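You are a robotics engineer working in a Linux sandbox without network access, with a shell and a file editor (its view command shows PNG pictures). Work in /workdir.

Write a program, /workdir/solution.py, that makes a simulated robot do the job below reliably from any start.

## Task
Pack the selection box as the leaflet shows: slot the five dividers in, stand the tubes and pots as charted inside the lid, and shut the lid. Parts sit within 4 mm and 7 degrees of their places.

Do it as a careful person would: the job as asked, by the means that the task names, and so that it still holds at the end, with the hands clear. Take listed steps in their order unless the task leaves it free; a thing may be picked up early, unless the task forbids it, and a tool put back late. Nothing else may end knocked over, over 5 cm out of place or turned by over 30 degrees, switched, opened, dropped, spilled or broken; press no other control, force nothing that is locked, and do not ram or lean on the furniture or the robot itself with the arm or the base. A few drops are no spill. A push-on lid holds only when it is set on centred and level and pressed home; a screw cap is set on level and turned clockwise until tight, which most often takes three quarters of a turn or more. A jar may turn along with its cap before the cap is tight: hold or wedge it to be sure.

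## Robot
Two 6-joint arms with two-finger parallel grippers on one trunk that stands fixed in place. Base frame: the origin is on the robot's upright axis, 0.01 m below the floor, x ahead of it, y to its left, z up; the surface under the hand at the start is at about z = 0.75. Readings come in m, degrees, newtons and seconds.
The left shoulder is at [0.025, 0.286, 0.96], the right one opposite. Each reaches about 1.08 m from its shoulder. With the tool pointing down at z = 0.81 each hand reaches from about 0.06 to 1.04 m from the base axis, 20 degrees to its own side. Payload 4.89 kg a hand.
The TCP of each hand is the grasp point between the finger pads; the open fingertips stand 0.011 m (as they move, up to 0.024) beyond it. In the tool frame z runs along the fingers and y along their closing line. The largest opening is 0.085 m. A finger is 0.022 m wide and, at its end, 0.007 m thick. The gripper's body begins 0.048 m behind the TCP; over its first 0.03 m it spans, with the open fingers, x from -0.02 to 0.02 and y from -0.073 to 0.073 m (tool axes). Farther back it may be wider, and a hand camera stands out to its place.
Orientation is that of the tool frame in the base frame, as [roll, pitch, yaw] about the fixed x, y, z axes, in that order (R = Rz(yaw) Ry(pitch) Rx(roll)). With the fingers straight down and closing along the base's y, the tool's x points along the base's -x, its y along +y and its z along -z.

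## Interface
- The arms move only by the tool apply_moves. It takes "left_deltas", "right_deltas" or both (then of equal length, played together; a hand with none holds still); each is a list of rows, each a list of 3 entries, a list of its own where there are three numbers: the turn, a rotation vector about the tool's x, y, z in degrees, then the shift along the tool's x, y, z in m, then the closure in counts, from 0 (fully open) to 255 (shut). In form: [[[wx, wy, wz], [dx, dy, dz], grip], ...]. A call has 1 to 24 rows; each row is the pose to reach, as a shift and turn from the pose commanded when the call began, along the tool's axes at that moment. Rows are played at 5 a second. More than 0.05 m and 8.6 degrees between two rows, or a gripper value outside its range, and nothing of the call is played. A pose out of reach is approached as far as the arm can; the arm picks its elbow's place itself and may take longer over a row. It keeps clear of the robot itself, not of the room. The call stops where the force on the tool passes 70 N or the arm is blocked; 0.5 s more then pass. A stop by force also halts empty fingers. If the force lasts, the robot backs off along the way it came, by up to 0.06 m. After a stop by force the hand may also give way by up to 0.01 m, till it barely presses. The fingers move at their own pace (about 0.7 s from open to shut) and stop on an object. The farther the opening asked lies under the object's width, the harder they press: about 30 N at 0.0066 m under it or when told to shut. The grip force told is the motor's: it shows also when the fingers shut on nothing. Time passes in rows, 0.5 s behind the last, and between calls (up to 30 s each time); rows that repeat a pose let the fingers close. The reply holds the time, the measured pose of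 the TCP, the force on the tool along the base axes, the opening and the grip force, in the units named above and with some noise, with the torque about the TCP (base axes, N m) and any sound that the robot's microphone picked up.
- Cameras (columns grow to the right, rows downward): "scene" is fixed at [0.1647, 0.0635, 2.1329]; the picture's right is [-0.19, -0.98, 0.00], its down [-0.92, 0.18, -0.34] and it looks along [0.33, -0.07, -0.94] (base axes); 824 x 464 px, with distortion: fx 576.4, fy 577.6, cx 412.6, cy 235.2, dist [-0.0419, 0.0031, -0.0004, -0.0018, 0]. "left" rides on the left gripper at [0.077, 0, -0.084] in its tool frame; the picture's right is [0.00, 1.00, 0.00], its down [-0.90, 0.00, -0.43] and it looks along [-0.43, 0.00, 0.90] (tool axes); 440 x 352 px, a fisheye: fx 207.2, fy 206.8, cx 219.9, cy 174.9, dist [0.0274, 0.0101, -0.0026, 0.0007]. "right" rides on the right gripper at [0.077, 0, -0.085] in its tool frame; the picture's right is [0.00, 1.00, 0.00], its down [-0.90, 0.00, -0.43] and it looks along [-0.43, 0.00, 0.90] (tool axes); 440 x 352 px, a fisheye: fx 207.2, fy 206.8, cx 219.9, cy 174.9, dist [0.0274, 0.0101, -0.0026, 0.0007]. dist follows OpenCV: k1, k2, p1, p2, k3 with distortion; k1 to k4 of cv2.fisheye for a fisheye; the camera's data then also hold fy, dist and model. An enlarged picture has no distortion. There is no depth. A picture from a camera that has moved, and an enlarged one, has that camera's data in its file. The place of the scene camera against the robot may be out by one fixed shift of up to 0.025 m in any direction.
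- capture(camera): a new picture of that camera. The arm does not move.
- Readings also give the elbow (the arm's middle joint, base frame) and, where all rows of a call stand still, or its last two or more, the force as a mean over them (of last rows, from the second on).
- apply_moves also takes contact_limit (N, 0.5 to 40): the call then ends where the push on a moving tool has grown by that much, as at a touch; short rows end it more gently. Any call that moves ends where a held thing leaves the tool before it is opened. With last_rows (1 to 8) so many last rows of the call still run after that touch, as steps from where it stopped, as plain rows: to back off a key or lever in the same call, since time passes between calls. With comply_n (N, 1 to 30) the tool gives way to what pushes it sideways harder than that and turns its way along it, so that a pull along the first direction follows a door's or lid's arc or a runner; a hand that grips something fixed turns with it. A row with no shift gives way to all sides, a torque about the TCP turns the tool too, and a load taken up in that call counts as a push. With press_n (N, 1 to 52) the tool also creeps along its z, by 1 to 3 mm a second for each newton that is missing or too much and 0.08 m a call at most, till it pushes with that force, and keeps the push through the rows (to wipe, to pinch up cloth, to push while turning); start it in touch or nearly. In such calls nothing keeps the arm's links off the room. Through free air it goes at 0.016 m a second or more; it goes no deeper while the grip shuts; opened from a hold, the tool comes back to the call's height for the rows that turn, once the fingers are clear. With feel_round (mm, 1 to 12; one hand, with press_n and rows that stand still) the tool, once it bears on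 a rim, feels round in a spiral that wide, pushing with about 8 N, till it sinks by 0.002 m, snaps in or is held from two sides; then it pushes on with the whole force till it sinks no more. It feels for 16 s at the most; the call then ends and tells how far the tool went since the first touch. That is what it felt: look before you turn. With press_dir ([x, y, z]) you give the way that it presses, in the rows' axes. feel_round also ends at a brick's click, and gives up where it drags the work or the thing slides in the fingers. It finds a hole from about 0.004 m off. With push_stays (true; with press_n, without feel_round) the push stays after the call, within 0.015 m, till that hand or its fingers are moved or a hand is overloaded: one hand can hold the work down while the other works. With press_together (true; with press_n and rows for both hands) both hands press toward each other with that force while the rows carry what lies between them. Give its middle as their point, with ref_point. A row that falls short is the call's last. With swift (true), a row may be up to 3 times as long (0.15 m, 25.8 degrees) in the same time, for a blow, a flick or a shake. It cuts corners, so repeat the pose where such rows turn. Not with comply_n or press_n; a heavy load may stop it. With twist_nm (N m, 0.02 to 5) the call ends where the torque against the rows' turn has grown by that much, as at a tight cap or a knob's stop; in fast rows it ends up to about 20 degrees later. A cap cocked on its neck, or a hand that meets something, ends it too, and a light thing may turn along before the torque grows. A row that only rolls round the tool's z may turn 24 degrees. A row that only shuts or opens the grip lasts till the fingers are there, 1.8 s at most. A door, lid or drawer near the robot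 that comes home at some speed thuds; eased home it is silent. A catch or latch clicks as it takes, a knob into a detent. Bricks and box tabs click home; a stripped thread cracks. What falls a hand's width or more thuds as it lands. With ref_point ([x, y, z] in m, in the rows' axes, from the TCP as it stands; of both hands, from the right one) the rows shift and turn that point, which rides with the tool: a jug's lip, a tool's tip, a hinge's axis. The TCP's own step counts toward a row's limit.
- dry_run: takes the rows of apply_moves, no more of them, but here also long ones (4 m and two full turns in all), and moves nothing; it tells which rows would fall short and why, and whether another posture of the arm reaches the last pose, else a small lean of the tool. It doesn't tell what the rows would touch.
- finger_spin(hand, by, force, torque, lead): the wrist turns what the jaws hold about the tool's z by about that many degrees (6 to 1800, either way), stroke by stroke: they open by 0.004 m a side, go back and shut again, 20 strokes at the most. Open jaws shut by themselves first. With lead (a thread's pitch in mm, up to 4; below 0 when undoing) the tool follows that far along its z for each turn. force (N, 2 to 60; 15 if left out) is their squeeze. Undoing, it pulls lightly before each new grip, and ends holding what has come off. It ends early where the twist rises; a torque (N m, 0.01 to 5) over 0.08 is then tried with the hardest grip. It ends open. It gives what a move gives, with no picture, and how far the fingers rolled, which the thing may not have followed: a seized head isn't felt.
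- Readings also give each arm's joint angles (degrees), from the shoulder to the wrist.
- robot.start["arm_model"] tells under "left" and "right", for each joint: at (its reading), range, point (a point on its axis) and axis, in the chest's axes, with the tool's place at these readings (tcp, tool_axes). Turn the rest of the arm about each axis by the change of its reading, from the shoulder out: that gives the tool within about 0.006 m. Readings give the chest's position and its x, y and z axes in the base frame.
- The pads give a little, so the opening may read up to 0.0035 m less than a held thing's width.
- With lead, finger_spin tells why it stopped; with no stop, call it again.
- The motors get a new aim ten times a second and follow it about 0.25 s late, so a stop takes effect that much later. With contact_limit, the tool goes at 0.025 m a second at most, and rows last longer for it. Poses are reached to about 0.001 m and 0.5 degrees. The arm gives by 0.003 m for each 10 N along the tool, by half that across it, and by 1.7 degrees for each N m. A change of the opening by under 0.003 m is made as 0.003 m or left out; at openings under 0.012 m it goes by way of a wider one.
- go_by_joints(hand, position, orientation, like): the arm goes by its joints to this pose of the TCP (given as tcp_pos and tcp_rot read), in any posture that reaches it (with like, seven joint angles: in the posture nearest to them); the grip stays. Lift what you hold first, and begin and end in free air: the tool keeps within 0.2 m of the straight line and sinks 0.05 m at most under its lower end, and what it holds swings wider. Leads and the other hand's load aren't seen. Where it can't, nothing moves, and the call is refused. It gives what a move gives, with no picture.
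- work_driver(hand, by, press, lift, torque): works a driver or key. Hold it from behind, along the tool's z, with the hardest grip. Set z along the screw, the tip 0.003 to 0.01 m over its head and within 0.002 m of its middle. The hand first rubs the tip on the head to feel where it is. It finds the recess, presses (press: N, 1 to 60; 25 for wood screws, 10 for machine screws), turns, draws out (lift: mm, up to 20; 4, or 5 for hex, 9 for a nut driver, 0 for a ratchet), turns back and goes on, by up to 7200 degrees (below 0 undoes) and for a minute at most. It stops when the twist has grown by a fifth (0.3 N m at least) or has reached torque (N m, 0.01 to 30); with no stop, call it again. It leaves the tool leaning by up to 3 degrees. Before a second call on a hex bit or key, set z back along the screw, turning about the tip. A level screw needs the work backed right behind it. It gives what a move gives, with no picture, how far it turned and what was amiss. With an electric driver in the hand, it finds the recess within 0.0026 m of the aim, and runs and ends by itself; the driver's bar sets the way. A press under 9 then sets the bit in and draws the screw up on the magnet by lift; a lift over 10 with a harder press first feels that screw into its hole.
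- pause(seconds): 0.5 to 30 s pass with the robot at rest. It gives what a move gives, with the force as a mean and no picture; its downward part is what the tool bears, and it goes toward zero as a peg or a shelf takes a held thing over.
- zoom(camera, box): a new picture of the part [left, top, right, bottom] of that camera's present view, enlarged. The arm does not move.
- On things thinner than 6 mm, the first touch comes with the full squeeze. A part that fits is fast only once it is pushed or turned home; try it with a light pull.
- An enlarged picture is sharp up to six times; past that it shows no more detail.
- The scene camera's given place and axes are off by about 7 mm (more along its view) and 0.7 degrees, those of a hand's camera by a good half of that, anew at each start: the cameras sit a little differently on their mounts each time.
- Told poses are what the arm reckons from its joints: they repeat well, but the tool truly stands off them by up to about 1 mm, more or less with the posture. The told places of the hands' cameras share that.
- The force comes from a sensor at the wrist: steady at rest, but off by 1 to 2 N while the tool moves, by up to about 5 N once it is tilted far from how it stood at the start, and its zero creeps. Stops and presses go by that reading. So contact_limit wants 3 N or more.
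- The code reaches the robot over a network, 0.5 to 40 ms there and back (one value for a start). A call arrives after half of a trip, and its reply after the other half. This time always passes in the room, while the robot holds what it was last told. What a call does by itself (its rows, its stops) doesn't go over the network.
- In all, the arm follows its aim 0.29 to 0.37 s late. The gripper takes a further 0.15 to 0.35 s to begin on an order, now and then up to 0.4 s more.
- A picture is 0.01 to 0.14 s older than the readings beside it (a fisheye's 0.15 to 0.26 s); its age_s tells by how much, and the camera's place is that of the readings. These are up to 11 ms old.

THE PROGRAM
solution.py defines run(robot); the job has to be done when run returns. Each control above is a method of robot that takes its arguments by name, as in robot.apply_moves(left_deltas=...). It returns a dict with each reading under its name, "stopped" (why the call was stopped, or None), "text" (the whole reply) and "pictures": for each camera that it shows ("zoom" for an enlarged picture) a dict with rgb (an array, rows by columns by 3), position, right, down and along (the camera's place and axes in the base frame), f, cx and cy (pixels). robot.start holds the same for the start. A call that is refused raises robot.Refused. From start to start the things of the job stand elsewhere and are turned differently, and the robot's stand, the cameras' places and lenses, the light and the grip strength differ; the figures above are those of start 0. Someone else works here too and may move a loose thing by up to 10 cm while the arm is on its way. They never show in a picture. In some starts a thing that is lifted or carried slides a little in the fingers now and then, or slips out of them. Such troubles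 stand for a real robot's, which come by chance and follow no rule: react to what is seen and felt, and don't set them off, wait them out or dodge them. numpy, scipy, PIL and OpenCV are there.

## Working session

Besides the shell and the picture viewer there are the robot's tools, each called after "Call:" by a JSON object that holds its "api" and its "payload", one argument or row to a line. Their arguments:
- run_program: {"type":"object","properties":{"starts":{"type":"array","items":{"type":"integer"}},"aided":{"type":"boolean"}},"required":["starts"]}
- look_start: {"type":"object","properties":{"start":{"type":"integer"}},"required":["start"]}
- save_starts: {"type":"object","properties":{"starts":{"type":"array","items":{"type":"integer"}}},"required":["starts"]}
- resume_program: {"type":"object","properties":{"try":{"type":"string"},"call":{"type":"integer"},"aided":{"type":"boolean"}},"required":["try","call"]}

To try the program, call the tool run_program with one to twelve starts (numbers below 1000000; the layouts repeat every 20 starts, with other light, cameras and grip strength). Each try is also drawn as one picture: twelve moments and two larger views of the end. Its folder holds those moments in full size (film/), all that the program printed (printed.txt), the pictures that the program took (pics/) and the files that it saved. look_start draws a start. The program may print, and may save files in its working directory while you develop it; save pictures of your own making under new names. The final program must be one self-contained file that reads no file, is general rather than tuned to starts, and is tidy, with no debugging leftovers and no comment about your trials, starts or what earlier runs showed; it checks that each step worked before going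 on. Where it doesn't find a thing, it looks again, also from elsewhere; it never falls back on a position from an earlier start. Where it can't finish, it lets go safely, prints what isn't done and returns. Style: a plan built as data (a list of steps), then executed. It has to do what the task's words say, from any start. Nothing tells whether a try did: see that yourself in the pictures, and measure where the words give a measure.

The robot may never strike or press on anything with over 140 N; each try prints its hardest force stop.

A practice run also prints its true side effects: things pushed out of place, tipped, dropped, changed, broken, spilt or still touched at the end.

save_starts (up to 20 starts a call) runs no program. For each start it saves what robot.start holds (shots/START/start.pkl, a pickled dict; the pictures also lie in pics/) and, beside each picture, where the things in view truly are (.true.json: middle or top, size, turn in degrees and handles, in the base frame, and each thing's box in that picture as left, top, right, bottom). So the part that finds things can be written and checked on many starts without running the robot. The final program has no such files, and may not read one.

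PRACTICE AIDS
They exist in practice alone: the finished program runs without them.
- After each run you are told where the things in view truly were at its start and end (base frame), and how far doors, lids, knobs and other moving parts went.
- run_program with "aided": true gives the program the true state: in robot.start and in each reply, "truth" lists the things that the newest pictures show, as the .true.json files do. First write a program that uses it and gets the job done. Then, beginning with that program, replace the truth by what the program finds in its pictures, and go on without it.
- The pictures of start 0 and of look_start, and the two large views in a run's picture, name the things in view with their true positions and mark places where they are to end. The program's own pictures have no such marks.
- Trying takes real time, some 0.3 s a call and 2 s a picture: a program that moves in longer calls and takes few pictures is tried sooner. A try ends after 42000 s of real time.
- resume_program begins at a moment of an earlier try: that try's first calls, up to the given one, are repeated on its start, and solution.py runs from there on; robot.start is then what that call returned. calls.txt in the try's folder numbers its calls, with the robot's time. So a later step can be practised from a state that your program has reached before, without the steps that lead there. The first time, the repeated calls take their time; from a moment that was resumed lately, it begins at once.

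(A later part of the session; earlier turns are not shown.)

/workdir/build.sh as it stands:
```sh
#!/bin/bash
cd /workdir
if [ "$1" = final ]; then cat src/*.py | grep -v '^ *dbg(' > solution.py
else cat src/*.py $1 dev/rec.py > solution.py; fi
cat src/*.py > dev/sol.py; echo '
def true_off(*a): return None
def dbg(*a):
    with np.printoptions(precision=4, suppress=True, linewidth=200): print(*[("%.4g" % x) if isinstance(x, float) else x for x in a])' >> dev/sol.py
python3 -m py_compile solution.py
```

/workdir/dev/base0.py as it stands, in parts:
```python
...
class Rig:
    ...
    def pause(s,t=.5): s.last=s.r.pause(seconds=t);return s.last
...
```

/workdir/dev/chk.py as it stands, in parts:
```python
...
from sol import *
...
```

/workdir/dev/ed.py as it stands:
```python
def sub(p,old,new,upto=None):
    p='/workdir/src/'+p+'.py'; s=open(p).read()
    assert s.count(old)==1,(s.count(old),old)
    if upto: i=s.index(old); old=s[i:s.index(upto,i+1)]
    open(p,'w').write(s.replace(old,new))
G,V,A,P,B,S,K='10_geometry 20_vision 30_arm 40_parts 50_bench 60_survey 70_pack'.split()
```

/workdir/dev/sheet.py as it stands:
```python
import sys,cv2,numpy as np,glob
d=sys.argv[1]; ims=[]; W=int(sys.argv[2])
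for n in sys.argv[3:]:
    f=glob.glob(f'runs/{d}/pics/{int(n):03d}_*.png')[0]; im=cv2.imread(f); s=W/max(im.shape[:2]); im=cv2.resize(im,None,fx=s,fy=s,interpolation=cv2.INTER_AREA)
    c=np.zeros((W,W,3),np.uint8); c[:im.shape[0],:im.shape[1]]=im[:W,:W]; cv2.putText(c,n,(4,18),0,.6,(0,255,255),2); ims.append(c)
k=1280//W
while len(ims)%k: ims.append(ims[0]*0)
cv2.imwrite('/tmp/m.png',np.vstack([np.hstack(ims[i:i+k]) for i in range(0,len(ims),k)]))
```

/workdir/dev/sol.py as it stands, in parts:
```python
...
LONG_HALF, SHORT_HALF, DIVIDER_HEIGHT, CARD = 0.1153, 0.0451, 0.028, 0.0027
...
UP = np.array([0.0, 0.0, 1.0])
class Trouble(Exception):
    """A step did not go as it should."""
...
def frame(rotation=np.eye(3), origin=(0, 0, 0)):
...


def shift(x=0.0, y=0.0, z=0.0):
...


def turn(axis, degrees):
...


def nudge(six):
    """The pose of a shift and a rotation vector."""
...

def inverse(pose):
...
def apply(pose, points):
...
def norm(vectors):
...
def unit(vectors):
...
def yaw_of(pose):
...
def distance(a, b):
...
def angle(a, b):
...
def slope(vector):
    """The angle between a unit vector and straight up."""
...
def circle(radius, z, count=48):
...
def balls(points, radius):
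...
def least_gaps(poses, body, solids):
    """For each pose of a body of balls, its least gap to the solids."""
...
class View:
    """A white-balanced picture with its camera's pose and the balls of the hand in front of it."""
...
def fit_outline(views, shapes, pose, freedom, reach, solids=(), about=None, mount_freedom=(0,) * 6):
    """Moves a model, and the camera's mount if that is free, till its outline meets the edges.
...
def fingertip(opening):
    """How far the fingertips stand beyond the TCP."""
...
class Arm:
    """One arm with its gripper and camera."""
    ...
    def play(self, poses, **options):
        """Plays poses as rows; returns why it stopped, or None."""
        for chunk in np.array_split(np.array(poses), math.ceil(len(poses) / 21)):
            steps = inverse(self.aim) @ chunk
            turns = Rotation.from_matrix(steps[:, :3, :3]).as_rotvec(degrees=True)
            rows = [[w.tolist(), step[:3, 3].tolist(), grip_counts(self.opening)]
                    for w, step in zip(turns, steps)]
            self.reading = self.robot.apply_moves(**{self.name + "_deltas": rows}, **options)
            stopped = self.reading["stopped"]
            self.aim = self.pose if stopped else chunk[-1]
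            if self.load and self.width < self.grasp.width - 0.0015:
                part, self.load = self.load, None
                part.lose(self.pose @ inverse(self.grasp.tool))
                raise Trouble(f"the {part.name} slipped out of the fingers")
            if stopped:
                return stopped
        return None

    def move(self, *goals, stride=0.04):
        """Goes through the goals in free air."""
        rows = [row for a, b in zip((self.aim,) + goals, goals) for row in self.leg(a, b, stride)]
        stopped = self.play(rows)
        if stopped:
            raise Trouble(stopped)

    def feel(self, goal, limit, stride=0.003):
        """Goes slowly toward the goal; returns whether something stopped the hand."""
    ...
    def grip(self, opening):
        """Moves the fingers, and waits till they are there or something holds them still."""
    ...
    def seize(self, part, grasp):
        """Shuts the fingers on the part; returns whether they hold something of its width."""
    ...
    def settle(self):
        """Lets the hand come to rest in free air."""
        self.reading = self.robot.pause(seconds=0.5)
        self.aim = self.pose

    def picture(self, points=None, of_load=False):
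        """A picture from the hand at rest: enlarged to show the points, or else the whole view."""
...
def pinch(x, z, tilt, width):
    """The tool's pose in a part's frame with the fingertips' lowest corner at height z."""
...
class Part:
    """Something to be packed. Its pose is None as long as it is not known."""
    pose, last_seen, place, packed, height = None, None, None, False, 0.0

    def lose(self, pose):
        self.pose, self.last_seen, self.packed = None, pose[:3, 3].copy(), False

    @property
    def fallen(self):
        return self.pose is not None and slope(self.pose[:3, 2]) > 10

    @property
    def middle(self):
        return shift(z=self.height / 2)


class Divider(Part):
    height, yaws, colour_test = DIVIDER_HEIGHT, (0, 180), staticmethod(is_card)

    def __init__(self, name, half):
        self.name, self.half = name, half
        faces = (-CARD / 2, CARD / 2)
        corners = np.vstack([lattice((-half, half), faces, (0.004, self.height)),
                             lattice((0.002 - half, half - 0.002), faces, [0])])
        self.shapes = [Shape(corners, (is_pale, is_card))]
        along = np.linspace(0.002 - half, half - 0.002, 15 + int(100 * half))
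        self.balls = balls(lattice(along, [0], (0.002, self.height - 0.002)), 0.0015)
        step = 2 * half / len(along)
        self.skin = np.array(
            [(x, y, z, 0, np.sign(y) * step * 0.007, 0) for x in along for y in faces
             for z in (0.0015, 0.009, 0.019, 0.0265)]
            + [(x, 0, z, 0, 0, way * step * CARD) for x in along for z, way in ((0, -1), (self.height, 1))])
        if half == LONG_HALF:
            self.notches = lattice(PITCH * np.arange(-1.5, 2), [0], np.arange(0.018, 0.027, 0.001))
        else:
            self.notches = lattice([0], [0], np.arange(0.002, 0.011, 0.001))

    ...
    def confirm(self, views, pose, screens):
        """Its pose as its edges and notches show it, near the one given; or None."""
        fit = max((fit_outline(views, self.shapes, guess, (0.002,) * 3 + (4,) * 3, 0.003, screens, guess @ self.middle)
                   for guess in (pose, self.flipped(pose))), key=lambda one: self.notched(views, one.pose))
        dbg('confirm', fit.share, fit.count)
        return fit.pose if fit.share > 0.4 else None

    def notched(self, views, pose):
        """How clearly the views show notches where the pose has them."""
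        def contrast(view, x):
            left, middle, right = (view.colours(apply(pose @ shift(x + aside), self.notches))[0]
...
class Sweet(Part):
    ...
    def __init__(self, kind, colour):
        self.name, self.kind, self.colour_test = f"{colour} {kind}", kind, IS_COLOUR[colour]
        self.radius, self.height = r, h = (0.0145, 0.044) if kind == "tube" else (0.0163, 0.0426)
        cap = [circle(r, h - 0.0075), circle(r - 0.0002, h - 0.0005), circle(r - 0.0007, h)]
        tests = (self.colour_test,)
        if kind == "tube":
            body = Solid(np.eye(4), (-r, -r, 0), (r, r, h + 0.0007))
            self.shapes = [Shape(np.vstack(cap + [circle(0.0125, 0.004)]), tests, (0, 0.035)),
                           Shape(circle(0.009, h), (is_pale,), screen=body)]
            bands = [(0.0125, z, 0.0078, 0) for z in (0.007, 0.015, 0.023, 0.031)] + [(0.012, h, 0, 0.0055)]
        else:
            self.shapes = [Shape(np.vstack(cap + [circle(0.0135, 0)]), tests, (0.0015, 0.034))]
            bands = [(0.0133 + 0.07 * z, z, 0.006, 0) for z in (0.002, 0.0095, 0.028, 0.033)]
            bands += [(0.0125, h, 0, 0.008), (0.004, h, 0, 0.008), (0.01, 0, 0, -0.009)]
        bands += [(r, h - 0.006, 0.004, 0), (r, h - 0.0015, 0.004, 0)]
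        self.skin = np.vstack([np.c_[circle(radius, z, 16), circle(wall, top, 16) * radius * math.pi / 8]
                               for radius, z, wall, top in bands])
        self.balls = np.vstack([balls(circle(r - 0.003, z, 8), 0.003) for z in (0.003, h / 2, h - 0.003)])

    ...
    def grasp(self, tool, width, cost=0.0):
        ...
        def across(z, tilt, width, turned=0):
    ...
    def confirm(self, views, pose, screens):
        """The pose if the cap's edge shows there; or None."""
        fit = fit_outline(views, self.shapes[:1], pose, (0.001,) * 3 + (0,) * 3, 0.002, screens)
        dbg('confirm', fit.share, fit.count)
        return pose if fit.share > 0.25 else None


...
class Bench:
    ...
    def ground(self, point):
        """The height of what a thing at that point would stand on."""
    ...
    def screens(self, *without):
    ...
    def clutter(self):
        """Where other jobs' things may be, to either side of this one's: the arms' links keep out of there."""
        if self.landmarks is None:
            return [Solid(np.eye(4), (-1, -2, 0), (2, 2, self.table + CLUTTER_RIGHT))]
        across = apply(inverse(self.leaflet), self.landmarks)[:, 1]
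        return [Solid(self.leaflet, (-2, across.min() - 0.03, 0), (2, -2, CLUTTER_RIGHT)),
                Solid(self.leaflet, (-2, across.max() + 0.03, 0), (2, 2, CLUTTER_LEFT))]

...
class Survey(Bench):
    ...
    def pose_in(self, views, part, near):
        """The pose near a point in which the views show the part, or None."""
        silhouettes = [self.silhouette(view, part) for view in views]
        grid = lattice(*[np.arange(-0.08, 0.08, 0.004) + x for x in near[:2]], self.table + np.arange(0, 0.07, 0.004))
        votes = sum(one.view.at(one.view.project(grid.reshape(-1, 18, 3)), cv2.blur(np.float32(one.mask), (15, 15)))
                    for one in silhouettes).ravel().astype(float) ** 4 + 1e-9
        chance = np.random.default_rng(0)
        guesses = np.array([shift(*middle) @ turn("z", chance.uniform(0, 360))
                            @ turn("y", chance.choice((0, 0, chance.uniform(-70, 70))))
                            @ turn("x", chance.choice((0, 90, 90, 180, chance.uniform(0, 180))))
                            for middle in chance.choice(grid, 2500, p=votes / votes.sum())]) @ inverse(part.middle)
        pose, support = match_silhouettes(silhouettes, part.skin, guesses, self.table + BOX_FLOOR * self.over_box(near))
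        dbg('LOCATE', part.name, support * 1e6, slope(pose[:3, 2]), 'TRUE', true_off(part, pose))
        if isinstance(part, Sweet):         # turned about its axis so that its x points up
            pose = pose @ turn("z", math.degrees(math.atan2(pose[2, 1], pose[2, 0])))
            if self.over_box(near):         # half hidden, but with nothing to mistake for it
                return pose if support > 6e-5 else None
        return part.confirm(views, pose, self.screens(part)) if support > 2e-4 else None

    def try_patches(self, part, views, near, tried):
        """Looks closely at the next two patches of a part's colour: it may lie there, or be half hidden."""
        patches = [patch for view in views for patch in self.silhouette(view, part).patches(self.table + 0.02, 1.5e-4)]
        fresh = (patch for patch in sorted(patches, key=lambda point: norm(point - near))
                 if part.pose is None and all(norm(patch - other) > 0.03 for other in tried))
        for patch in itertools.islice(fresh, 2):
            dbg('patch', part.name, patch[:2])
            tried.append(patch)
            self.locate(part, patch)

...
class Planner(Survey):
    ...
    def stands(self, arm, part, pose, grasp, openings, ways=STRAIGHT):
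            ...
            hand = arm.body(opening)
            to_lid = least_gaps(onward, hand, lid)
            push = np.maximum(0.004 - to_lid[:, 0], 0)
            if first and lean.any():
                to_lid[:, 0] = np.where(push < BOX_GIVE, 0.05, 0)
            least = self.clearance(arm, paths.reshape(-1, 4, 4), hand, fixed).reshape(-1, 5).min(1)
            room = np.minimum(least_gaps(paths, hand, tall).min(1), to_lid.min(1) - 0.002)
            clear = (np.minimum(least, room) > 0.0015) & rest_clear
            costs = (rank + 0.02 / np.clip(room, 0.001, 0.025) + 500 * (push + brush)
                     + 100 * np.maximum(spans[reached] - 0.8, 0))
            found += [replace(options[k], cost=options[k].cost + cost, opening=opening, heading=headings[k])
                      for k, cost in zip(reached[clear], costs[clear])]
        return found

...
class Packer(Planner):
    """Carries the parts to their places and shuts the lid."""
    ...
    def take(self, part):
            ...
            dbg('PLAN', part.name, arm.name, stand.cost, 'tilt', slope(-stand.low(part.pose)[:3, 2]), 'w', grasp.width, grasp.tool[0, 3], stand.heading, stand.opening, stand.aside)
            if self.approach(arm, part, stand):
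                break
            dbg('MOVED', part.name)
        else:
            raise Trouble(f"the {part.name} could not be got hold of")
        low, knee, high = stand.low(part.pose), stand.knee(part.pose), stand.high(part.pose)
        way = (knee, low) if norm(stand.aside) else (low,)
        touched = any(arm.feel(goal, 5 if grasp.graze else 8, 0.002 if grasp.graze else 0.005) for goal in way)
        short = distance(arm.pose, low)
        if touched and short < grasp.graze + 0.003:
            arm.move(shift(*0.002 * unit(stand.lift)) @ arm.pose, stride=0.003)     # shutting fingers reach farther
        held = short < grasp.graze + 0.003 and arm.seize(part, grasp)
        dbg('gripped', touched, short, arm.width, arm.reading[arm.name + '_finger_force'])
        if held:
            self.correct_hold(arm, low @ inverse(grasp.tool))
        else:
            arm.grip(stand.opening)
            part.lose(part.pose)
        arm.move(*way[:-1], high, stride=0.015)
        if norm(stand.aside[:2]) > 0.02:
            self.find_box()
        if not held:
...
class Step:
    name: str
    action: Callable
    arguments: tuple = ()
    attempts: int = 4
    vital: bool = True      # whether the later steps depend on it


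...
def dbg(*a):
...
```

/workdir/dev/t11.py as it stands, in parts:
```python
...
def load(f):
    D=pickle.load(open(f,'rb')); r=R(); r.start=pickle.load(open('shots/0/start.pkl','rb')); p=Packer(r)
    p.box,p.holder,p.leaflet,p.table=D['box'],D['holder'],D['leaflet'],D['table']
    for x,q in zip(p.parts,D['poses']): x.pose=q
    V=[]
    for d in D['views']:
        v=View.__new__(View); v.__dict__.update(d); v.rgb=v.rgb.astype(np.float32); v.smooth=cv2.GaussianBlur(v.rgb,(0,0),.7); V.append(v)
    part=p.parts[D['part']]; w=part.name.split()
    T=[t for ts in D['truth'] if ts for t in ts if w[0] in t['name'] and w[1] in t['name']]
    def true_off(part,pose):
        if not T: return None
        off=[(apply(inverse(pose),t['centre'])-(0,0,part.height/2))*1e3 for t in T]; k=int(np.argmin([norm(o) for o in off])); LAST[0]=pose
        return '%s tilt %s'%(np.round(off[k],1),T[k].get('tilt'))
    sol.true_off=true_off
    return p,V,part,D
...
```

```bash
cd /workdir && cp -r src dev/src_b && python3 - <<'E'
import sys; sys.path.insert(0,'dev')
from ed import *
sub(P,'''        return shift(z=self.height / 2)

''','''        return shift(z=self.height / 2)

    def squared(self, pose, ground):
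        """The nearest pose in which one of its flat faces rests on ground of that height."""
        normal = pose[:3, :3] @ self.face
        normal = unit(normal * math.copysign(1, normal[2]))
        middle = (*(pose @ self.middle)[:2, 3], ground + norm(self.face))
        swing = unit(np.cross(normal, UP)) * slope(normal)
        return nudge(np.r_[middle, swing]) @ frame(pose[:3, :3]) @ inverse(self.middle)

''')
sub(P,'''    pose, last_seen, place, packed, height = None, None, None, False, 0.0
''','''    pose, last_seen, place, packed = None, None, None, False
    height: float
    face: np.ndarray        # from its middle to a flat face
''')
sub(P,'''        self.name, self.half = name, half
''','''        self.name, self.half, self.face = name, half, np.array([0, CARD / 2, 0])
''')
sub(P,'''        cap = [circle(r, h - 0.0075)''','''        self.face = h / 2 * UP
        cap = [circle(r, h - 0.0075)''')
sub(S,'''        if isinstance(part, Sweet):         # turned about''','''        pose = self.settled(views, part, pose)
        if isinstance(part, Sweet):         # turned about''')
sub(S,'''    def try_patches(''','''    def settled(self, views, part, pose):
        """The pose squared up on what is under it, if the part's edges bear that out; else the pose itself."""
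        middle = (pose @ part.middle)[:3, 3]
        square = part.squared(pose, self.ground(middle))
        if angle(square, pose) > 35:
            return pose
        free, flat = (fit_outline(views, part.shapes[:1], guess, freedom, 0.005, self.screens(part), shift(*middle))
                      for guess, freedom in ((pose, (0.002,) * 3 + (2,) * 3), (square, (0.003, 0.003, 0, 0, 0, 2))))
        dbg('settled', angle(square, pose), free.count, flat.count, flat.share, 'TRUE', true_off(part, flat.pose))
        return flat.pose if flat.count > 0.9 * free.count else pose

    def try_patches(''')
E
./build.sh; cat > dev/t13.py <<'E'
import sys,pickle,glob; sys.path[:0]=['dev','.']
from sol import *
import sol
for f in sorted(sum((glob.glob(a) for a in sys.argv[1:]),[])):
    g=pickle.load(open(f,'rb'))
    class R: start=pickle.load(open('shots/0/start.pkl','rb'))
    p=Packer(R()); p.box,p.holder,p.leaflet,p.table=g['box'],g['holder'],g['leaflet'],g['table']
    for x,a in zip(p.parts,g['poses']): x.pose=a
    part=p.parts[g['part']]; views=[]
    for d in g['views']:
        v=View.__new__(View); v.__dict__.update(d); v.rgb=v.rgb.astype(np.float32); v.smooth=cv2.GaussianBlur(v.rgb,(0,0),SM) if 0 else None; views.append(v)
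        exec(open('dev/_smooth.py').read())
    w=part.name.split(); T=[t for tt in g['truth'][-3:] for t in tt or [] if w[0] in t['name'] and w[1] in t['name']]
    def true_off(part,pose):
        if not T or pose is None: return None
        off=[(apply(inverse(pose),t['centre'])-(0,0,part.height/2))*1e3 for t in T]; k=int(np.argmin([norm(o) for o in off]))
        return '%s t%s'%(np.round(off[k],1),T[k].get('tilt'))
    sol.true_off=true_off; out=[]
    sol.dbg=lambda *a:out.append(' '.join('%.3g'%x if isinstance(x,float) else str(x) for x in a if str(x) not in('TRUE','LOCATE')))
    pose=p.pose_in(views,part,g['near'])
    print(f[5:-4].replace('start','').replace('locate',''),' | '.join(out),'=>',None if pose is None else round(slope(pose[:3,2]),1),true_off(part,pose),flush=True)
E
sed -n 37,57p src/20_vision.py
```

```text
    def __init__(self, picture, gains, screen=np.zeros((0, 4))):
        self.rgb = (picture["rgb"] * gains).astype(np.float32)
        self.smooth = cv2.GaussianBlur(self.rgb, (0, 0), 0.7)
        axes = np.c_[picture["right"], picture["down"], picture["along"]]
        self.pose = frame(Rotation.from_matrix(axes).as_matrix(), picture["position"])
        self.screen = screen
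        self.focal = np.array([picture["f"], picture.get("fy", picture["f"])])
        self.centre = np.array([picture["cx"], picture["cy"]])
        self.model, self.dist = picture.get("model"), picture.get("dist")

    @property
    def eye(self):
        return self.pose[:3, 3]

    def whiten(self, points):
        """Rebalances the colours so that the points are grey; returns the gains used."""
        grey = self.colours(points)[0] + 1
        gains = np.median(grey.mean(1, keepdims=True) / grey, axis=0)
        self.rgb, self.smooth = self.rgb * gains, self.smooth * gains
        return gains
```

```bash
cd /workdir && echo 'v.smooth=cv2.GaussianBlur(v.rgb,(0,0),0.7)' > dev/_smooth.py; (python3 dev/t13.py 'runs/02[4-8]_*/locate*.pkl' > /tmp/a.txt 2>&1 & python3 dev/t13.py 'runs/029_*/locate*.pkl' 'runs/03*/locate*.pkl' > /tmp/b.txt 2>&1; wait); cat /tmp/a.txt /tmp/b.txt | sed 's/  */ /g' | cut -c1-210
```

```text
024_7/24 short divider 1.92e+03 90 [0.1 0.6 0.8] t90 | settled 0.0344 368 335 0.698 [0.3 0.4 0.2] t90 | confirm 0.804 386 => 89.9 [-0. -1.2 -0.1] t90
028_133/148 short divider 1.81e+03 89.9 [-0.4 1.3 -0.1] t90 | settled 0.0797 402 350 0.729 [-0.5 1.1 -0. ] t90 | confirm 0.852 409 => 92.1 [-0.3 -0.7 -0. ] t90
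028_133/158 short divider 306 27 [-11.1 11.6 -20.6] t90 | confirm 0.741 86 => 152.8 [-10.5 -11.1 21.5] t90
028_133/171 short divider 18.1 136 [-77.9 9.5 77.9] t90 => None None
028_133/184 short divider 14 171 [165.4 393.9 -8.7] t90 => None None
028_133/198 short divider 255 24.2 [-11.2 -12.4 -20.4] t90 | confirm 0.842 64 => 19.3 [-11.2 -14.4 -19.4] t90
028_133/211 short divider 438 118 [ 144.1 13. -165.9] t90 | confirm 0.109 49 => None None
028_133/220 short divider 0 129 [-221.9 66.7 -181.1] t90 => None None
028_133/232 short divider 24.8 123 [ 84.5 -54.9 -47. ] t0 => None None
028_133/244 short divider 55.8 57.6 [-222.8 325.2 70.1] t90 => None None
028_133/253 short divider 579 10.5 [-425.9 -352.6 -46.2] t90 | confirm 0 0 => None None
028_133/269 short divider 27.4 93.5 [-116.2 32.6 -361.3] t0 => None None
028_133/279 short divider 35.5 91.9 [ 61.5 -640.1 -47.2] t90 => None None
028_133/301 short divider 222 19.3 [ -40.1 -457.9 74.3] t90 | confirm 0.148 21 => None None
028_133/313 short divider 1.81e+03 92.1 [-0. 0.5 -0.7] t90 | settled 2.09 388 230 0.479 [ 1.5 1.1 -1.1] t90 | confirm 0.806 387 => 90.2 [ 0.4 -0.4 -0.5] t90
028_133/324 short divider 145 154 [-68.4 84.2 111.7] t90 => None None
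028_133/337 short divider 18.6 170 [-1.423e+02 3.740e+02 1.000e-01] t90 => None None
028_133/347 short divider 26.6 75.5 [ -16.9 -140.5 378.2] t0 | settled 20.3 25 0 0 [ 5.6 21.1 401.6] t0 => None None
028_133/360 short divider 1.7e+03 92.8 [ 0.4 0.3 -0.6] t90 | settled 2.78 404 173 0.36 [ 0.9 1.1 -1.1] t90 | confirm 0.835 401 => 90.4 [ 0.4 -0.6 -0.4] t90
028_133/370 short divider 892 94.4 [-0.9 0.1 -0.5] t90 | settled 4.4 169 139 0.659 [ 1.8 -1.1 0.3] t90 | confirm 0.84 168 => 90.6 [0.4 0.4 0.2] t90
029_101/241 green pot 619 5.97 [ 0.1 0.2 -1.2] t0 | settled 5.97 136 134 0.641 [-0.5 1. -0.4] t0 | confirm 0.651 136 => 0.0 [-1. 0.3 -0.4] t0
029_133/120 short divider 1.82e+03 89.8 [-1. -0.2 0.2] t90 | settled 0.195 412 414 0.863 [-0.5 -0.7 0.3] t90 | confirm 0.892 428 => 92.1 [-0.7 0.5 -0.3] t90
029_133/149 short divider 1.84e+03 90 [-0.3 0. -0. ] t90 | settled 0.0312 361 381 0.794 [-0.2 -0.7 -0.3] t90 | confirm 0.798 383 => 90.2 [-0.2 0.6 0.3] t90
029_133/171 short divider 662 1.31 [-0.2 1.1 -1.4] t0 | confirm 0.748 359 => 0.5 [ 0.1 0.5 -2.1] t0
031_141/209 short divider 843 1.06 [ 0.5 -0.8 1.1] t0 | confirm 0.627 301 => 0.9 [0.2 0.1 0.2] t0
031_141/93 green pot 727 3.94 [-0.4 1. -0.5] t0 | settled 3.94 196 141 0.621 [-0.6 0. 0.3] t0 | confirm 0.622 145 => 3.9 [ 0.8 0.8 -0.5] t0
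031_142/83 long divider 2.07e+03 180 [0.4 0.3 0.9] t0 | confirm 0.769 369 => 0.7 [-0.9 -0.3 0.7] t0
031_143/193 short divider 893 1.46 [ 0.6 -0.7 -0.9] t1 | confirm 0.796 382 => 0.2 [ 0.1 -0.5 -1. ] t1
031_145/83 green pot 928 2.05 [-0.6 -1.3 -1.3] t0 | settled 2.05 291 285 0.75 [-0.3 -0.6 0.3] t0 | confirm 0.756 288 => 0.0 [ 0.6 -0.1 0.3] t0
031_153/202 short divider 727 1.38 [ 0.5 0. -0.7] t0 | confirm 0.744 357 => 0.3 [ 0.3 -0.1 0.2] t0
031_153/222 short divider 1.91e+03 89.7 [-1.4 0.3 -0.4] t90 | settled 1.28 448 142 0.296 [1.7 8. 1.5] t90 | confirm 0.931 447 => 89.8 [-0.2 -0.3 -0.2] t90
034_210/272 orange tube 243 162 [ 2.6 -4.7 4.8] t180 | settled 18 103 103 0.531 [-0.2 -0. 0.1] t180 | confirm 0.616 117 => 180.0 [-0.1 -0.2 0.1] t180
034_210/300 orange tube 297 174 [-0.2 -0.7 1.4] t180 | settled 6.22 110 112 0.727 [-0.1 -0.6 0.1] t180 | confirm 0.701 108 => 180.0 [ 0.5 -0.3 0.1] t180
034_210/330 orange tube 753 89.4 [ 0.5 -0.6 -0.4] t89 | confirm 0.819 136 => 89.4 [-0.6 -0.5 -0.4] t89
034_210/365 orange tube 928 88.9 [-0.8 -0.1 0.3] t89 | confirm 0.842 155 => 88.9 [-0.2 0.7 0.3] t89
```

```bash
cd /workdir && cp dev/src_b/* src/ && python3 - <<'E'
import sys; sys.path.insert(0,'dev')
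from ed import *
sub(P,'''        return shift(z=self.height / 2)

''','''        return shift(z=self.height / 2)

    def squared(self, pose, axis):
        """The pose turned about the part's middle till one of its axes is plumb."""
        normal = pose[:3, axis] * math.copysign(1, pose[2, axis])
        swing = unit(np.cross(normal, UP)) * slope(normal)
        return nudge(np.r_[(pose @ self.middle)[:3, 3], swing]) @ frame(pose[:3, :3]) @ inverse(self.middle)

''')
sub(P,'''        dbg('confirm', fit.share, fit.count)
        return fit.pose if fit.share > 0.4 else None
''','''        dbg('confirm', fit.share, fit.count)
        if fit.share <= 0.4:
            return None
        lies_flat = np.ptp(apply(fit.pose, self.balls[:, :3])[:, 2]) < 0.003
        return self.squared(fit.pose, 1) if lies_flat else fit.pose
''')
sub(P,'''        """The pose if the cap's edge shows there; or None."""
        fit = fit_outline(views, self.shapes[:1], pose, (0.001,) * 3 + (0,) * 3, 0.002, screens)
''','''        """The pose if the cap's edge shows there, or the nearest one on end if that fits as well; or None."""
        fit = fit_outline(views, self.shapes[:1], pose, (0.001,) * 3 + (0,) * 3, 0.002, screens)
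        if abs(pose[2, 2]) > 0.8:
            on_end = fit_outline(views, self.shapes[:1], self.squared(pose, 2), (0.003,) * 3 + (0,) * 3, 0.006, screens)
            dbg('on_end', fit.count, on_end.count)
            if on_end.count > 0.9 * fit.count:
                pose, fit = on_end.pose, on_end
''')
E
./build.sh; (python3 dev/t13.py 'runs/024_*/locate*.pkl' 'runs/028_*/locate3[167][03].pkl' 'runs/028_*/locate148.pkl' 'runs/029_*/locate*.pkl' > /tmp/a.txt 2>&1 & python3 dev/t13.py  'runs/03*/locate*.pkl' > /tmp/b.txt 2>&1; wait); cat /tmp/a.txt /tmp/b.txt | sed 's/  */ /g' | cut -c1-210
```

```text
024_7/24 short divider 1.92e+03 90 [0.1 0.6 0.8] t90 | confirm 0.802 385 => 90.0 [-0. -1.2 -0.1] t90
028_133/148 short divider 1.81e+03 89.9 [-0.4 1.3 -0.1] t90 | confirm 0.852 409 => 90.0 [-0.3 -0.7 -0. ] t90
028_133/313 short divider 1.81e+03 92.1 [-0. 0.5 -0.7] t90 | confirm 0.806 387 => 90.0 [ 0.4 -0.4 -0.5] t90
028_133/360 short divider 1.7e+03 92.8 [ 0.4 0.3 -0.6] t90 | confirm 0.835 401 => 90.0 [ 0.4 -0.6 -0.4] t90
028_133/370 short divider 892 94.4 [-0.9 0.1 -0.5] t90 | confirm 0.84 168 => 90.0 [0.4 0.4 0.2] t90
029_101/241 green pot 619 5.97 [ 0.1 0.2 -1.2] t0 | on_end 99 134 | confirm 0.638 134 => 0.0 [-0.8 0.2 -0.8] t0
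029_133/120 short divider 1.82e+03 89.8 [-1. -0.2 0.2] t90 | confirm 0.89 427 => 90.0 [-0.8 0.5 -0.3] t90
029_133/149 short divider 1.84e+03 90 [-0.3 0. -0. ] t90 | confirm 0.8 384 => 90.0 [-0.2 0.6 0.3] t90
029_133/171 short divider 662 1.31 [-0.2 1.1 -1.4] t0 | confirm 0.748 359 => 0.5 [ 0.1 0.5 -2.1] t0
031_141/209 short divider 843 1.06 [ 0.5 -0.8 1.1] t0 | confirm 0.627 301 => 0.9 [0.2 0.1 0.2] t0
031_141/93 green pot 727 3.94 [-0.4 1. -0.5] t0 | on_end 145 170 | confirm 0.742 170 => 0.0 [-0.2 0.6 -0.7] t0
031_142/83 long divider 2.07e+03 180 [0.4 0.3 0.9] t0 | confirm 0.769 369 => 0.7 [-0.9 -0.3 0.7] t0
031_143/193 short divider 893 1.46 [ 0.6 -0.7 -0.9] t1 | confirm 0.796 382 => 0.2 [ 0.1 -0.5 -1. ] t1
031_145/83 green pot 928 2.05 [-0.6 -1.3 -1.3] t0 | on_end 277 289 | confirm 0.759 289 => 0.0 [ 0.7 -0.1 0.1] t0
031_153/202 short divider 727 1.38 [ 0.5 0. -0.7] t0 | confirm 0.744 357 => 0.3 [ 0.3 -0.1 0.2] t0
031_153/222 short divider 1.91e+03 89.7 [-1.4 0.3 -0.4] t90 | confirm 0.931 447 => 90.0 [-0.2 -0.3 -0.2] t90
034_210/272 orange tube 243 162 [ 2.6 -4.7 4.8] t180 | on_end 91 109 | confirm 0.574 109 => 180.0 [-0.3 -0.1 -0.6] t180
034_210/300 orange tube 297 174 [-0.2 -0.7 1.4] t180 | on_end 111 109 | confirm 0.699 109 => 180.0 [ 0.4 -0.2 -0.2] t180
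034_210/330 orange tube 753 89.4 [ 0.5 -0.6 -0.4] t89 | confirm 0.819 136 => 89.4 [-0.6 -0.5 -0.4] t89
034_210/365 orange tube 928 88.9 [-0.8 -0.1 0.3] t89 | confirm 0.842 155 => 88.9 [-0.2 0.7 0.3] t89
```

```bash
cd /workdir && cat > dev/e7.py <<'E'


def run(robot):
    st = dict(robot.pause(seconds=0.5)); st['pictures'] = {c: robot.capture(camera=c)['pictures'][c] for c in ('left', 'right')}
    robot.start = st
    arm = min((Arm(robot, n) for n in ('left', 'right')), key=lambda a: a.pose[2, 3])
    high = arm.pose; arm.opening = arm.width
    print(arm.name, np.round(high[:3, 3], 4), round(slope(-high[:3, 2]), 1), 'closing slope', round(slope(high[:3, 1]), 1), arm.width)
    tip = apply(high, (0, 0, fingertip(0.028))); heading = yaw_of(high) + 180
    s = lambda: 'z%.1f f%.0f w%.1f%s' % (arm.pose[2, 3] * 1e3 - 750, arm.reading[arm.name + '_ft_force'][2], arm.width * 1e3, '!' * bool(arm.reading['stopped']))
    for tilt, roll, opening, back in [(0, 0, .042, .002), (0, 0, .042, 0), (0, 0, .035, 0), (0, 2, .042, 0), (20, 0, .042, 0), (-20, 0, .035, 0), (-40, 0, .042, 0), (-40, 0, .035, 0), (0, 0, .042, .001)]:
        low = shift(*tip[:2]) @ turn('z', heading) @ pinch(0, 0.75 - 0.004, tilt, 0.028) @ turn('x', roll)
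        arm.opening = opening
        arm.move(shift(z=0.02) @ low, stride=0.015); arm.settle(); o = [s()]
        arm.feel(low, 5, 0.002); o.append(s())
        if back: arm.move(shift(z=back) @ arm.pose, stride=0.003); o.append(s())
        arm.grip(0.0235); o.append(s())
        arm.grip(0.042)
        arm.move(shift(z=0.02) @ low, stride=0.015)
        print(tilt, roll, opening, back, ' | '.join(o))
E
./build.sh dev/e7.py
```

```text
(no output)
```

Call:
{"api": "resume_program", "payload": {
  "try": "033_start210",
  "call": 264
}}

```text
start 210: the program ran to its end; ended at 566 s after 66 calls; force stops 0; side effects: none; picture: runs/035_start210/film.png
truly, at the start (base frame, m): selection box middle [0.569, 0.046, 0.766], turned -171.0 degrees; long divider middle [0.564, 0.321, 0.772], turned -56.0 degrees; short divider middle [0.454, 0.321, 0.772], turned 34.0 degrees; short divider middle [0.476, 0.287, 0.772], turned 34.0 degrees; short divider middle [0.499, 0.253, 0.772], turned 34.0 degrees; short divider middle [0.522, 0.219, 0.772], turned 34.0 degrees; green straw tube middle [0.658, -0.221, 0.772], turned -16.0 degrees; purple straw tube middle [0.827, -0.22, 0.772], turned 64.0 degrees; red straw tube middle [0.83, -0.157, 0.772], turned 49.0 degrees; orange straw tube middle [0.595, -0.145, 0.772], turned 127.0 degrees; yellow straw tube middle [0.797, 0.015, 0.772], turned 84.0 degrees; red sherbet pot middle [0.697, -0.114, 0.771], turned 144.0 degrees; orange sherbet pot middle [0.511, -0.111, 0.771], turned 83.0 degrees; yellow sherbet pot middle [0.556, -0.212, 0.771], turned 159.0 degrees; green sherbet pot middle [0.619, -0.07, 0.771], turned -56.0 degrees; purple sherbet pot middle [0.742, 0.033, 0.771],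 turned -28.0 degrees
truly, at the end (base frame, m): selection box middle [0.569, 0.046, 0.766], turned -171.0 degrees; long divider middle [0.569, 0.045, 0.768], turned 9.0 degrees; short divider middle [0.639, 0.057, 0.768], turned 100.0 degrees; short divider middle [0.593, 0.049, 0.768], turned 99.0 degrees; short divider middle [0.655, 0.165, 0.751], turned 160.0 degrees; short divider middle [0.546, 0.042, 0.768], turned 99.0 degrees; green straw tube middle [0.658, -0.221, 0.772], turned -16.0 degrees; purple straw tube middle [0.827, -0.22, 0.772], turned 64.0 degrees; red straw tube middle [0.83, -0.157, 0.772], turned 49.0 degrees; orange straw tube middle [0.595, -0.145, 0.772], turned 127.0 degrees; yellow straw tube middle [0.797, 0.015, 0.772], turned 84.0 degrees; red sherbet pot middle [0.697, -0.114, 0.771], turned 144.0 degrees; orange sherbet pot middle [0.511, -0.111, 0.771], turned 83.0 degrees; yellow sherbet pot middle [0.556, -0.212, 0.771], turned 159.0 degrees; green sherbet pot middle [0.619, -0.07, 0.771], turned -56.0 degrees; purple sherbet pot middle [0.742, 0.033, 0.771], turned -28.0 degrees
left [0.685  0.1522 0.8196] 1.7 closing slope 91.7 0.0423
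0 0 0.042 0.002 z39.1 f1 w42.3 | z22.2 f2 w42.3! | z24.0 f0 w42.3 | z25.9 f5 w23.2
0 0 0.042 0 z38.8 f0 w41.6 | z22.2 f2 w41.6! | z23.6 f5 w28.1
0 0 0.035 0 z39.1 f0 w34.8 | z22.8 f1 w34.8! | z23.5 f4 w28.1
0 2 0.042 0 z38.9 f0 w42.3 | z22.7 f1 w42.3! | z25.6 f7 w21.6
20 0 0.042 0 z40.9 f2 w42.0 | z24.4 f3 w42.0! | z25.8 f4 w28.1
-20 0 0.035 0 z41.0 f0 w35.2 | z25.3 f1 w35.2! | z25.7 f2 w28.1
-40 0 0.042 0 z39.2 f-0 w42.0 | z23.8 f1 w42.0! | z25.0 f2 w28.1
-40 0 0.035 0 z39.5 f-1 w35.2 | z24.6 f0 w35.2! | z25.1 f2 w28.1
0 0 0.042 0.001 z38.7 f1 w42.0 | z22.1 f2 w42.0! | z22.9 f1 w42.0 | z23.4 f5 w28.1
```

```bash
cd /workdir && python3 - <<'E'
import sys; sys.path.insert(0,'dev')
from ed import *
sub(K,'''        touched = any(arm.feel(''','''        for goal in way:
            if arm.feel(goal, 5 if grasp.graze else 8, 0.002 if grasp.graze else 0.005):
                break
        held = distance(arm.pose, low) < grasp.graze + 0.003 and arm.seize(part, grasp)
        dbg('gripped', distance(arm.pose, low) > 0.003, distance(arm.pose, low), arm.width, arm.reading[arm.name + '_finger_force'])
''',upto='        if held:')
sub(A,'''            if self.load and self.width < self.grasp.width - 0.0015:''','''            self.check_load()
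''',upto='            if stopped:\n                return stopped')
sub(A,'''    def move(self, *goals''','''    def check_load(self):
        if self.load and self.width < self.grasp.width - 0.0015:
            part, self.load = self.load, None
            part.lose(self.load_pose)
            raise Trouble(f"the {part.name} slipped out of the fingers")

    def move(self, *goals''')
sub(A,'''        self.reading = self.robot.pause(seconds=0.5)
        self.aim = self.pose
''','''        self.reading = self.robot.pause(seconds=0.5)
        self.aim = self.pose
        self.check_load()
''')
sub(B,'''(-2, across.min() - 0.03, 0)''','''(-2, across.min() - 0.03, -1)''')
sub(B,'''(-2, across.max() + 0.03, 0)''','''(-2, across.max() + 0.03, -1)''')
sub(K,'''            costs = (rank + 0.02 / np.clip(room, 0.001, 0.025) + 500 * (push + brush)
''','''            trespass = np.maximum(-0.02 - least_gaps(paths[:, 0], hand, self.clutter()), 0)
            costs = (rank + 0.02 / np.clip(room, 0.001, 0.025) + 500 * (push + brush) + 200 * trespass
''')
sub(K,'''    attempts: int = 4
''','''    attempts: int = 10
''')
E
./build.sh; cat dev/t11.py; (python3 dev/t6.py 0 1 2 3 4 5 6 7 8 9 > /tmp/a.txt & python3 dev/t6.py 10 11 12 13 14 15 16 17 18 19 > /tmp/b.txt; wait); cat /tmp/a.txt /tmp/b.txt
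```

```text
# re-runs pose_in on saved locate pickles
import sys,pickle,os,glob; sys.path[:0]=['dev','.']
from sol import *
import sol
class R: pass
def load(f):
    D=pickle.load(open(f,'rb')); r=R(); r.start=pickle.load(open('shots/0/start.pkl','rb')); p=Packer(r)
    p.box,p.holder,p.leaflet,p.table=D['box'],D['holder'],D['leaflet'],D['table']
    for x,q in zip(p.parts,D['poses']): x.pose=q
    V=[]
    for d in D['views']:
        v=View.__new__(View); v.__dict__.update(d); v.rgb=v.rgb.astype(np.float32); v.smooth=cv2.GaussianBlur(v.rgb,(0,0),.7); V.append(v)
    part=p.parts[D['part']]; w=part.name.split()
    T=[t for ts in D['truth'] if ts for t in ts if w[0] in t['name'] and w[1] in t['name']]
    def true_off(part,pose):
        if not T: return None
        off=[(apply(inverse(pose),t['centre'])-(0,0,part.height/2))*1e3 for t in T]; k=int(np.argmin([norm(o) for o in off])); LAST[0]=pose
        return '%s tilt %s'%(np.round(off[k],1),T[k].get('tilt'))
    sol.true_off=true_off
    return p,V,part,D
LAST=[None]
def draw(V,part,pose,size=330):
    o=[]
    for v in V:
        im=np.clip(v.rgb,0,255).astype(np.uint8).copy()
        uv=v.project(apply(pose,part.shapes[0].corners)); c=(uv.min(0)+uv.max(0))/2; h=max(np.ptp(uv,axis=0).max()*.8,40)
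        k=size/(2*h); M=np.array([[k,0,size/2-k*c[0]],[0,k,size/2-k*c[1]]]); im=cv2.warpAffine(im,M,(size,size),flags=cv2.INTER_CUBIC)
        for s in part.shapes:
            _,uv,_=v.outline(pose,s,[])
            for q in uv: cv2.circle(im,(q@M[:,:2].T+M[:,2]).round().astype(int).tolist(),0,(0,255,255),-1)
        o.append(im)
    return np.hstack(o)
if __name__=='__main__':
    rows=[]
    for f in sys.argv[1:]:
        p,V,part,D=load(f); print(f,end=' '); pose=p.pose_in(V,part,D['near']); print('   ->',pose is not None)
        rows.append(draw(V,part,LAST[0],250))
    if len(rows)%2: rows.append(rows[0]*0)
    cv2.imwrite('/tmp/m.png',np.vstack([np.hstack(rows[i:i+2]) for i in range(0,len(rows),2)])[...,::-1])
0 l0:1+2 l0:1+2 l0:1+2 l0:1+2 l0:1+2 r0:1+1 r0:1+4 r8:1+4 r8:1+4 r8:1+4 r0:1+1 r8:1+3 l0:1+3 l0:1+3 r0:1+3 22s
1 l0:1+2 l0:1+2 l0:1+2 l0:1+2 l7:1+1 r0:1+1 r8:1+4 r8:1+4 r8:1+4 r8:2+5 r8:1+1 l0:1+3 r16:1+3 ? r0:1+1 11s
2 l0:1+2 l0:1+2 l0:1+2 l0:1+2 l0:1+2 r0:1+1 r0:1+4 r8:1+4 r8:1+4 r8:1+4 r0:1+1 ? r0:1+1 r0:1+3 r0:1+3 15s
3 l0:1+2 l7:1+1 l7:1+1 l0:1+2 r22:9+2 r0:1+1 l8:1+4 r8:1+4 r0:1+4 r8:1+4 r0:1+1 r0:1+3 r0:1+3 r0:1+3 r0:1+3 22s
4 l0:1+2 l7:1+1 l7:1+1 l0:1+2 l0:1+2 l0:1+1 r8:1+4 r8:1+4 r8:1+4 r8:1+4 r0:1+1 r0:1+3 l0:1+3 r0:1+3 l0:1+3 21s
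5 l0:1+2 l0:1+2 l0:1+2 l0:1+2 l0:1+2 r0:1+1 l8:2+4 r0:1+4 l0:1+4 r0:1+4 r8:1+1 r0:1+3 r0:1+3 l24:3+4 r0:1+3 23s
6 l0:1+2 l7:1+1 l7:1+1 l7:1+1 l7:1+1 l0:1+1 r8:1+4 l8:1+4 r8:1+4 r0:1+4 r0:1+1 r0:1+3 r0:1+3 r0:1+3 l0:1+3 23s
7 l0:1+2 l0:1+2 l0:1+2 l0:1+2 l0:1+2 r0:1+2 l24:2+4 r0:1+4 r0:1+4 r24:2+4 r0:1+1 l0:6+3NUDGE r24:3+4 l0:1+3 r0:1+3 25s
8 l0:1+2 l7:1+1 l7:1+1 l7:1+1 l7:1+1 r0:1+1 r24:2+4 r8:1+4 r8:1+4 r8:1+4 l0:1+1 r0:1+3 r0:1+3 r0:1+3 l8:1+2 16s
9 l0:1+2 l0:1+2 l0:1+2 l0:1+2 l0:1+2 r0:1+1 r8:1+4 l8:1+4 r8:1+4 r8:1+4 r8:1+1 r0:1+3 r0:1+3 r0:1+3 r0:1+3 21s
10 l0:1+2 l7:1+1 l7:1+1 l7:1+1 l7:1+1 r0:1+1 r8:1+4 r8:1+4 r8:1+4 l8:1+4 r0:1+1 r8:1+2 r0:1+3 r16:3+3 l0:1+3 28s
11 l0:1+2 l0:1+2 l0:1+2 l0:1+2 l7:1+1 r24:2+2 l0:2+4 r24:2+4 l8:1+4 r24:2+4 ? r0:1+1 r24:5+4 l0:1+3 r0:1+3 14s
12 l0:1+2 l0:1+2 l0:1+2 l0:1+2 l0:1+2 l0:1+1 r24:2+4 l24:2+4 r8:1+4 r8:1+4 l0:1+1 r0:1+3 r0:1+3 r0:1+3 r0:1+3 19s
13 r7:1+2 l55:3RELAY r22:2+2 r0:1+2 r7:1+1 r0:1+1 r8:1+4 r0:1+4 r8:1+4 r8:1+4 r0:1+1 r16:3+3 r8:1+2 r0:1+3 r0:1+3 20s
14 l0:1+2 l7:1+1 l0:1+2 l22:2+2 l22:5+2NUDGE l0:1+1 r8:1+4 r8:1+4 r8:1+4 r8:1+4 r0:1+1 r0:1+3 r0:1+3 r0:1+3 r0:1+3 17s
15 l0:1+2 l0:1+2 l0:1+2 l0:1+2 l7:1+1 r0:1+1 r8:2+4 r8:1+4 r8:1+4 r8:1+4 r0:1+1 r0:1+3 r0:1+3 r0:1+3 r24:3+4 21s
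16 l0:1+2 l7:1+1 l7:1+1 l7:1+1 l7:1+1 r0:1+1 r8:1+4 r8:1+4 l8:1+4 r8:1+4 r0:1+1 r8:1+2 r0:1+3 r0:1+3 r0:1+3 23s
17 l0:1+2 l0:1+2 l0:1+2 l0:1+2 l0:1+1 r0:1+1 r8:1+4 r8:1+4 r8:1+4 r0:1+4 r0:1+1 ? r0:1+1 r0:1+3 l8:1+2 19s
18 l0:1+2 l0:1+2 l0:1+2 l0:1+2 l0:1+2 l0:1+1 ? l8:1+2 l39:13RELAY l8:1+4 l0:1+1 l0:1+1 l0:1+3 l0:1+3 r0:1+3 16s
19 l0:1+2 l0:1+2 l0:1+2 l0:1+2 l0:1+2 r0:1+1 ? l0:1+1 r8:1+4 ? r0:1+1 r0:1+1 r0:1+3 r0:1+3 r0:1+1 14s
```

```bash
cd /workdir && python3 dev/mkresume.py 034_start210:355 034_start210:260 && ./build.sh dev/e6.py
```

```text
(no output)
```

Call:
{"api": "resume_program", "payload": {
  "try": "034_start210",
  "call": 260,
  "aided": true
}}

```text
start 210: the program ran to its end; ended at 1185 s after 315 calls; force stops 0; side effects: none; picture: runs/036_start210/film.png
truly, at the start (base frame, m): selection box middle [0.569, 0.046, 0.766], turned -171.0 degrees; long divider middle [0.564, 0.321, 0.772], turned -56.0 degrees; short divider middle [0.454, 0.321, 0.772], turned 34.0 degrees; short divider middle [0.476, 0.287, 0.772], turned 34.0 degrees; short divider middle [0.499, 0.253, 0.772], turned 34.0 degrees; short divider middle [0.522, 0.219, 0.772], turned 34.0 degrees; green straw tube middle [0.658, -0.221, 0.772], turned -16.0 degrees; purple straw tube middle [0.827, -0.22, 0.772], turned 64.0 degrees; red straw tube middle [0.83, -0.157, 0.772], turned 49.0 degrees; orange straw tube middle [0.595, -0.145, 0.772], turned 127.0 degrees; yellow straw tube middle [0.797, 0.015, 0.772], turned 84.0 degrees; red sherbet pot middle [0.697, -0.114, 0.771], turned 144.0 degrees; orange sherbet pot middle [0.511, -0.111, 0.771], turned 83.0 degrees; yellow sherbet pot middle [0.556, -0.212, 0.771], turned 159.0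 degrees; green sherbet pot middle [0.619, -0.07, 0.771], turned -56.0 degrees; purple sherbet pot middle [0.742, 0.033, 0.771], turned -28.0 degrees
truly, at the end (base frame, m): selection box middle [0.57, 0.046, 0.766], turned -171.0 degrees; long divider middle [0.57, 0.046, 0.768], turned 9.0 degrees; short divider middle [0.639, 0.057, 0.768], turned 99.0 degrees; short divider middle [0.593, 0.049, 0.768], turned 99.0 degrees; short divider middle [0.546, 0.042, 0.768], turned 99.0 degrees; short divider middle [0.5, 0.034, 0.768], turned 99.0 degrees; green straw tube middle [0.666, 0.037, 0.776], turned -22.0 degrees; purple straw tube middle [0.62, 0.03, 0.776], turned 73.0 degrees; red straw tube middle [0.573, 0.022, 0.776], turned 43.0 degrees; yellow straw tube middle [0.481, 0.008, 0.776], turned 79.0 degrees; purple sherbet pot middle [0.473, 0.053, 0.775], turned -34.0 degrees; teal t-shirt middle [0.567, 0.753, 0.752], its own corners (two of the hem, then the upper outer ends) [[0.306, 0.571, 0.751], [0.307, 0.936, 0.752], [0.695, 1.027, 0.752], [0.693, 0.478, 0.752]], the middle of its top edge [0.79, 0.752, 0.751], 100% lying open
fill cell 4 of the back row: not to be seen: orange tube
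The box is packed and shut.
```

```bash
cd /workdir && python3 dev/ev.py runs/036_start210; python3 dev/chk.py runs/036_start210; grep -v "cand\|fit_box" runs/036_start210/log.txt | awk '/PLACED orange tube/{print; exit} {print}' | cut -c1-150
```

```text
== runs/036_start210
  49 FAIL fill cell 4 of the back row not to be seen: orange tube
  97 LOCATE orange tube 237.3 162.4 TRUE [-5.7 -2.3  6.6] tilt 180
  107 ASIDE orange tube [0.66   0.212  0.7646] 90 59.8
  112 in_hand orange tube [-2.6906 -0.0037  2.0358] 1.466 0.9464 53 was [-2.2 -0.2  0.5] tilt 90 TRUE [-0.1 -0.2 -1.5] tilt 90
  129 LOCATE orange tube 861.4 88.33 TRUE [-0.1 -0.  -1.1] tilt 89
  137 ASIDE orange tube [ 0.76   -0.21    0.7501] 0 52.83
  315 cpu 231.9
036_start210 max err 1.8 purple sherbet pot max tilt 0
[49] FAIL fill cell 4 of the back row not to be seen: orange tube
[88] patch orange tube [ 0.5562 -0.0666]
[97] LOCATE orange tube 237.3 162.4 TRUE [-5.7 -2.3  6.6] tilt 180
[97] on_end 106 99
[97] confirm 0.5211 99
[100] lid 114.2 0.9767 126
[100] PLAN orange tube left 7.526 tilt 30 w 0.028 0.009618 100.9 0.034 [0. 0. 0.]
[103] refit orange tube [ 0.3496 -1.0155] 0.8621 50 TRUE [ 1.6 -0.3  0.7] tilt 180
[106] gripped False 0.0002836 0.0281 23
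[107] ASIDE orange tube [0.66   0.212  0.7646] 90 59.8
[112] in_hand orange tube [-2.6906 -0.0037  2.0358] 1.466 0.9464 53 was [-2.2 -0.2  0.5] tilt 90 TRUE [-0.1 -0.2 -1.5] tilt 90
[115]    ! apply_moves stopped in row 15 (left hand): the force on the tool changed by as much as was asked; the  {}
[115] seat [ 0.2     0.3519 -0.078 ] 0.0281
[120] patch orange tube [0.6578 0.1883]
[129] LOCATE orange tube 861.4 88.33 TRUE [-0.1 -0.  -1.1] tilt 89
[129] confirm 0.9427 181
[129] PLAN orange tube left 1.978 tilt 35.33 w 0.029 -0.0153 -86.13 0.055 [ 0. -0.  0.]
[133] refit orange tube [0.1362 0.6848] 0.9655 56 TRUE [-0.   0.3 -0.4] tilt 89
[136] gripped False 0.0003634 0.0288 19.1
[137] ASIDE orange tube [ 0.76   -0.21    0.7501] 0 52.83
[141] in_hand orange tube [ 0.0438 -0.1235 -0.6972] 0.2849 0.9444 34 was [-0.8  0.2 -0.6] tilt 1 TRUE [-0.8  0.3  0.1] tilt 1
[144] seat [-0.1     0.4429 -0.8129] 0.0288
[146] PLAN orange tube right 1.067 tilt 8 w 0.029 0.0002225 -44.72 0.055 [0. 0. 0.]
[154] gripped False 0.0008344 0.0291 21.2
[160] in_hand orange tube [ 0.2106  0.3925 -0.5273] 0.2323 0.9953 213 was [ 0.2  0.4 -0.4] tilt 0 TRUE [-0.1 -0.   0.1] tilt 0
[163]    ! apply_moves stopped in row 15 (right hand): the force on the tool changed by as much as was asked; the {}
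[163] seat [ 0.1817 -0.1941 -0.2239] 0.0291
[167] refit orange tube [0.364  0.0846] 0.9486 240 TRUE [ 0.4  0.2 -0.1] tilt 0
[167] PLACED orange tube [ 0.1  0.2 -0.1] tilt 0 True
```

```bash
cd /workdir && N=$(ls runs/036_start210/pics | grep zoom.png | head -29 | cut -d_ -f1 | tr '\n' ' '); echo $N; python3 dev/sheet.py 036_start210 213 $N
```

```text
300 306 309 312 317 320 323 327 330 335 338 343 346 351 354 359 362 365 368 371 375 378 381 386 390 393 397 400 403
```

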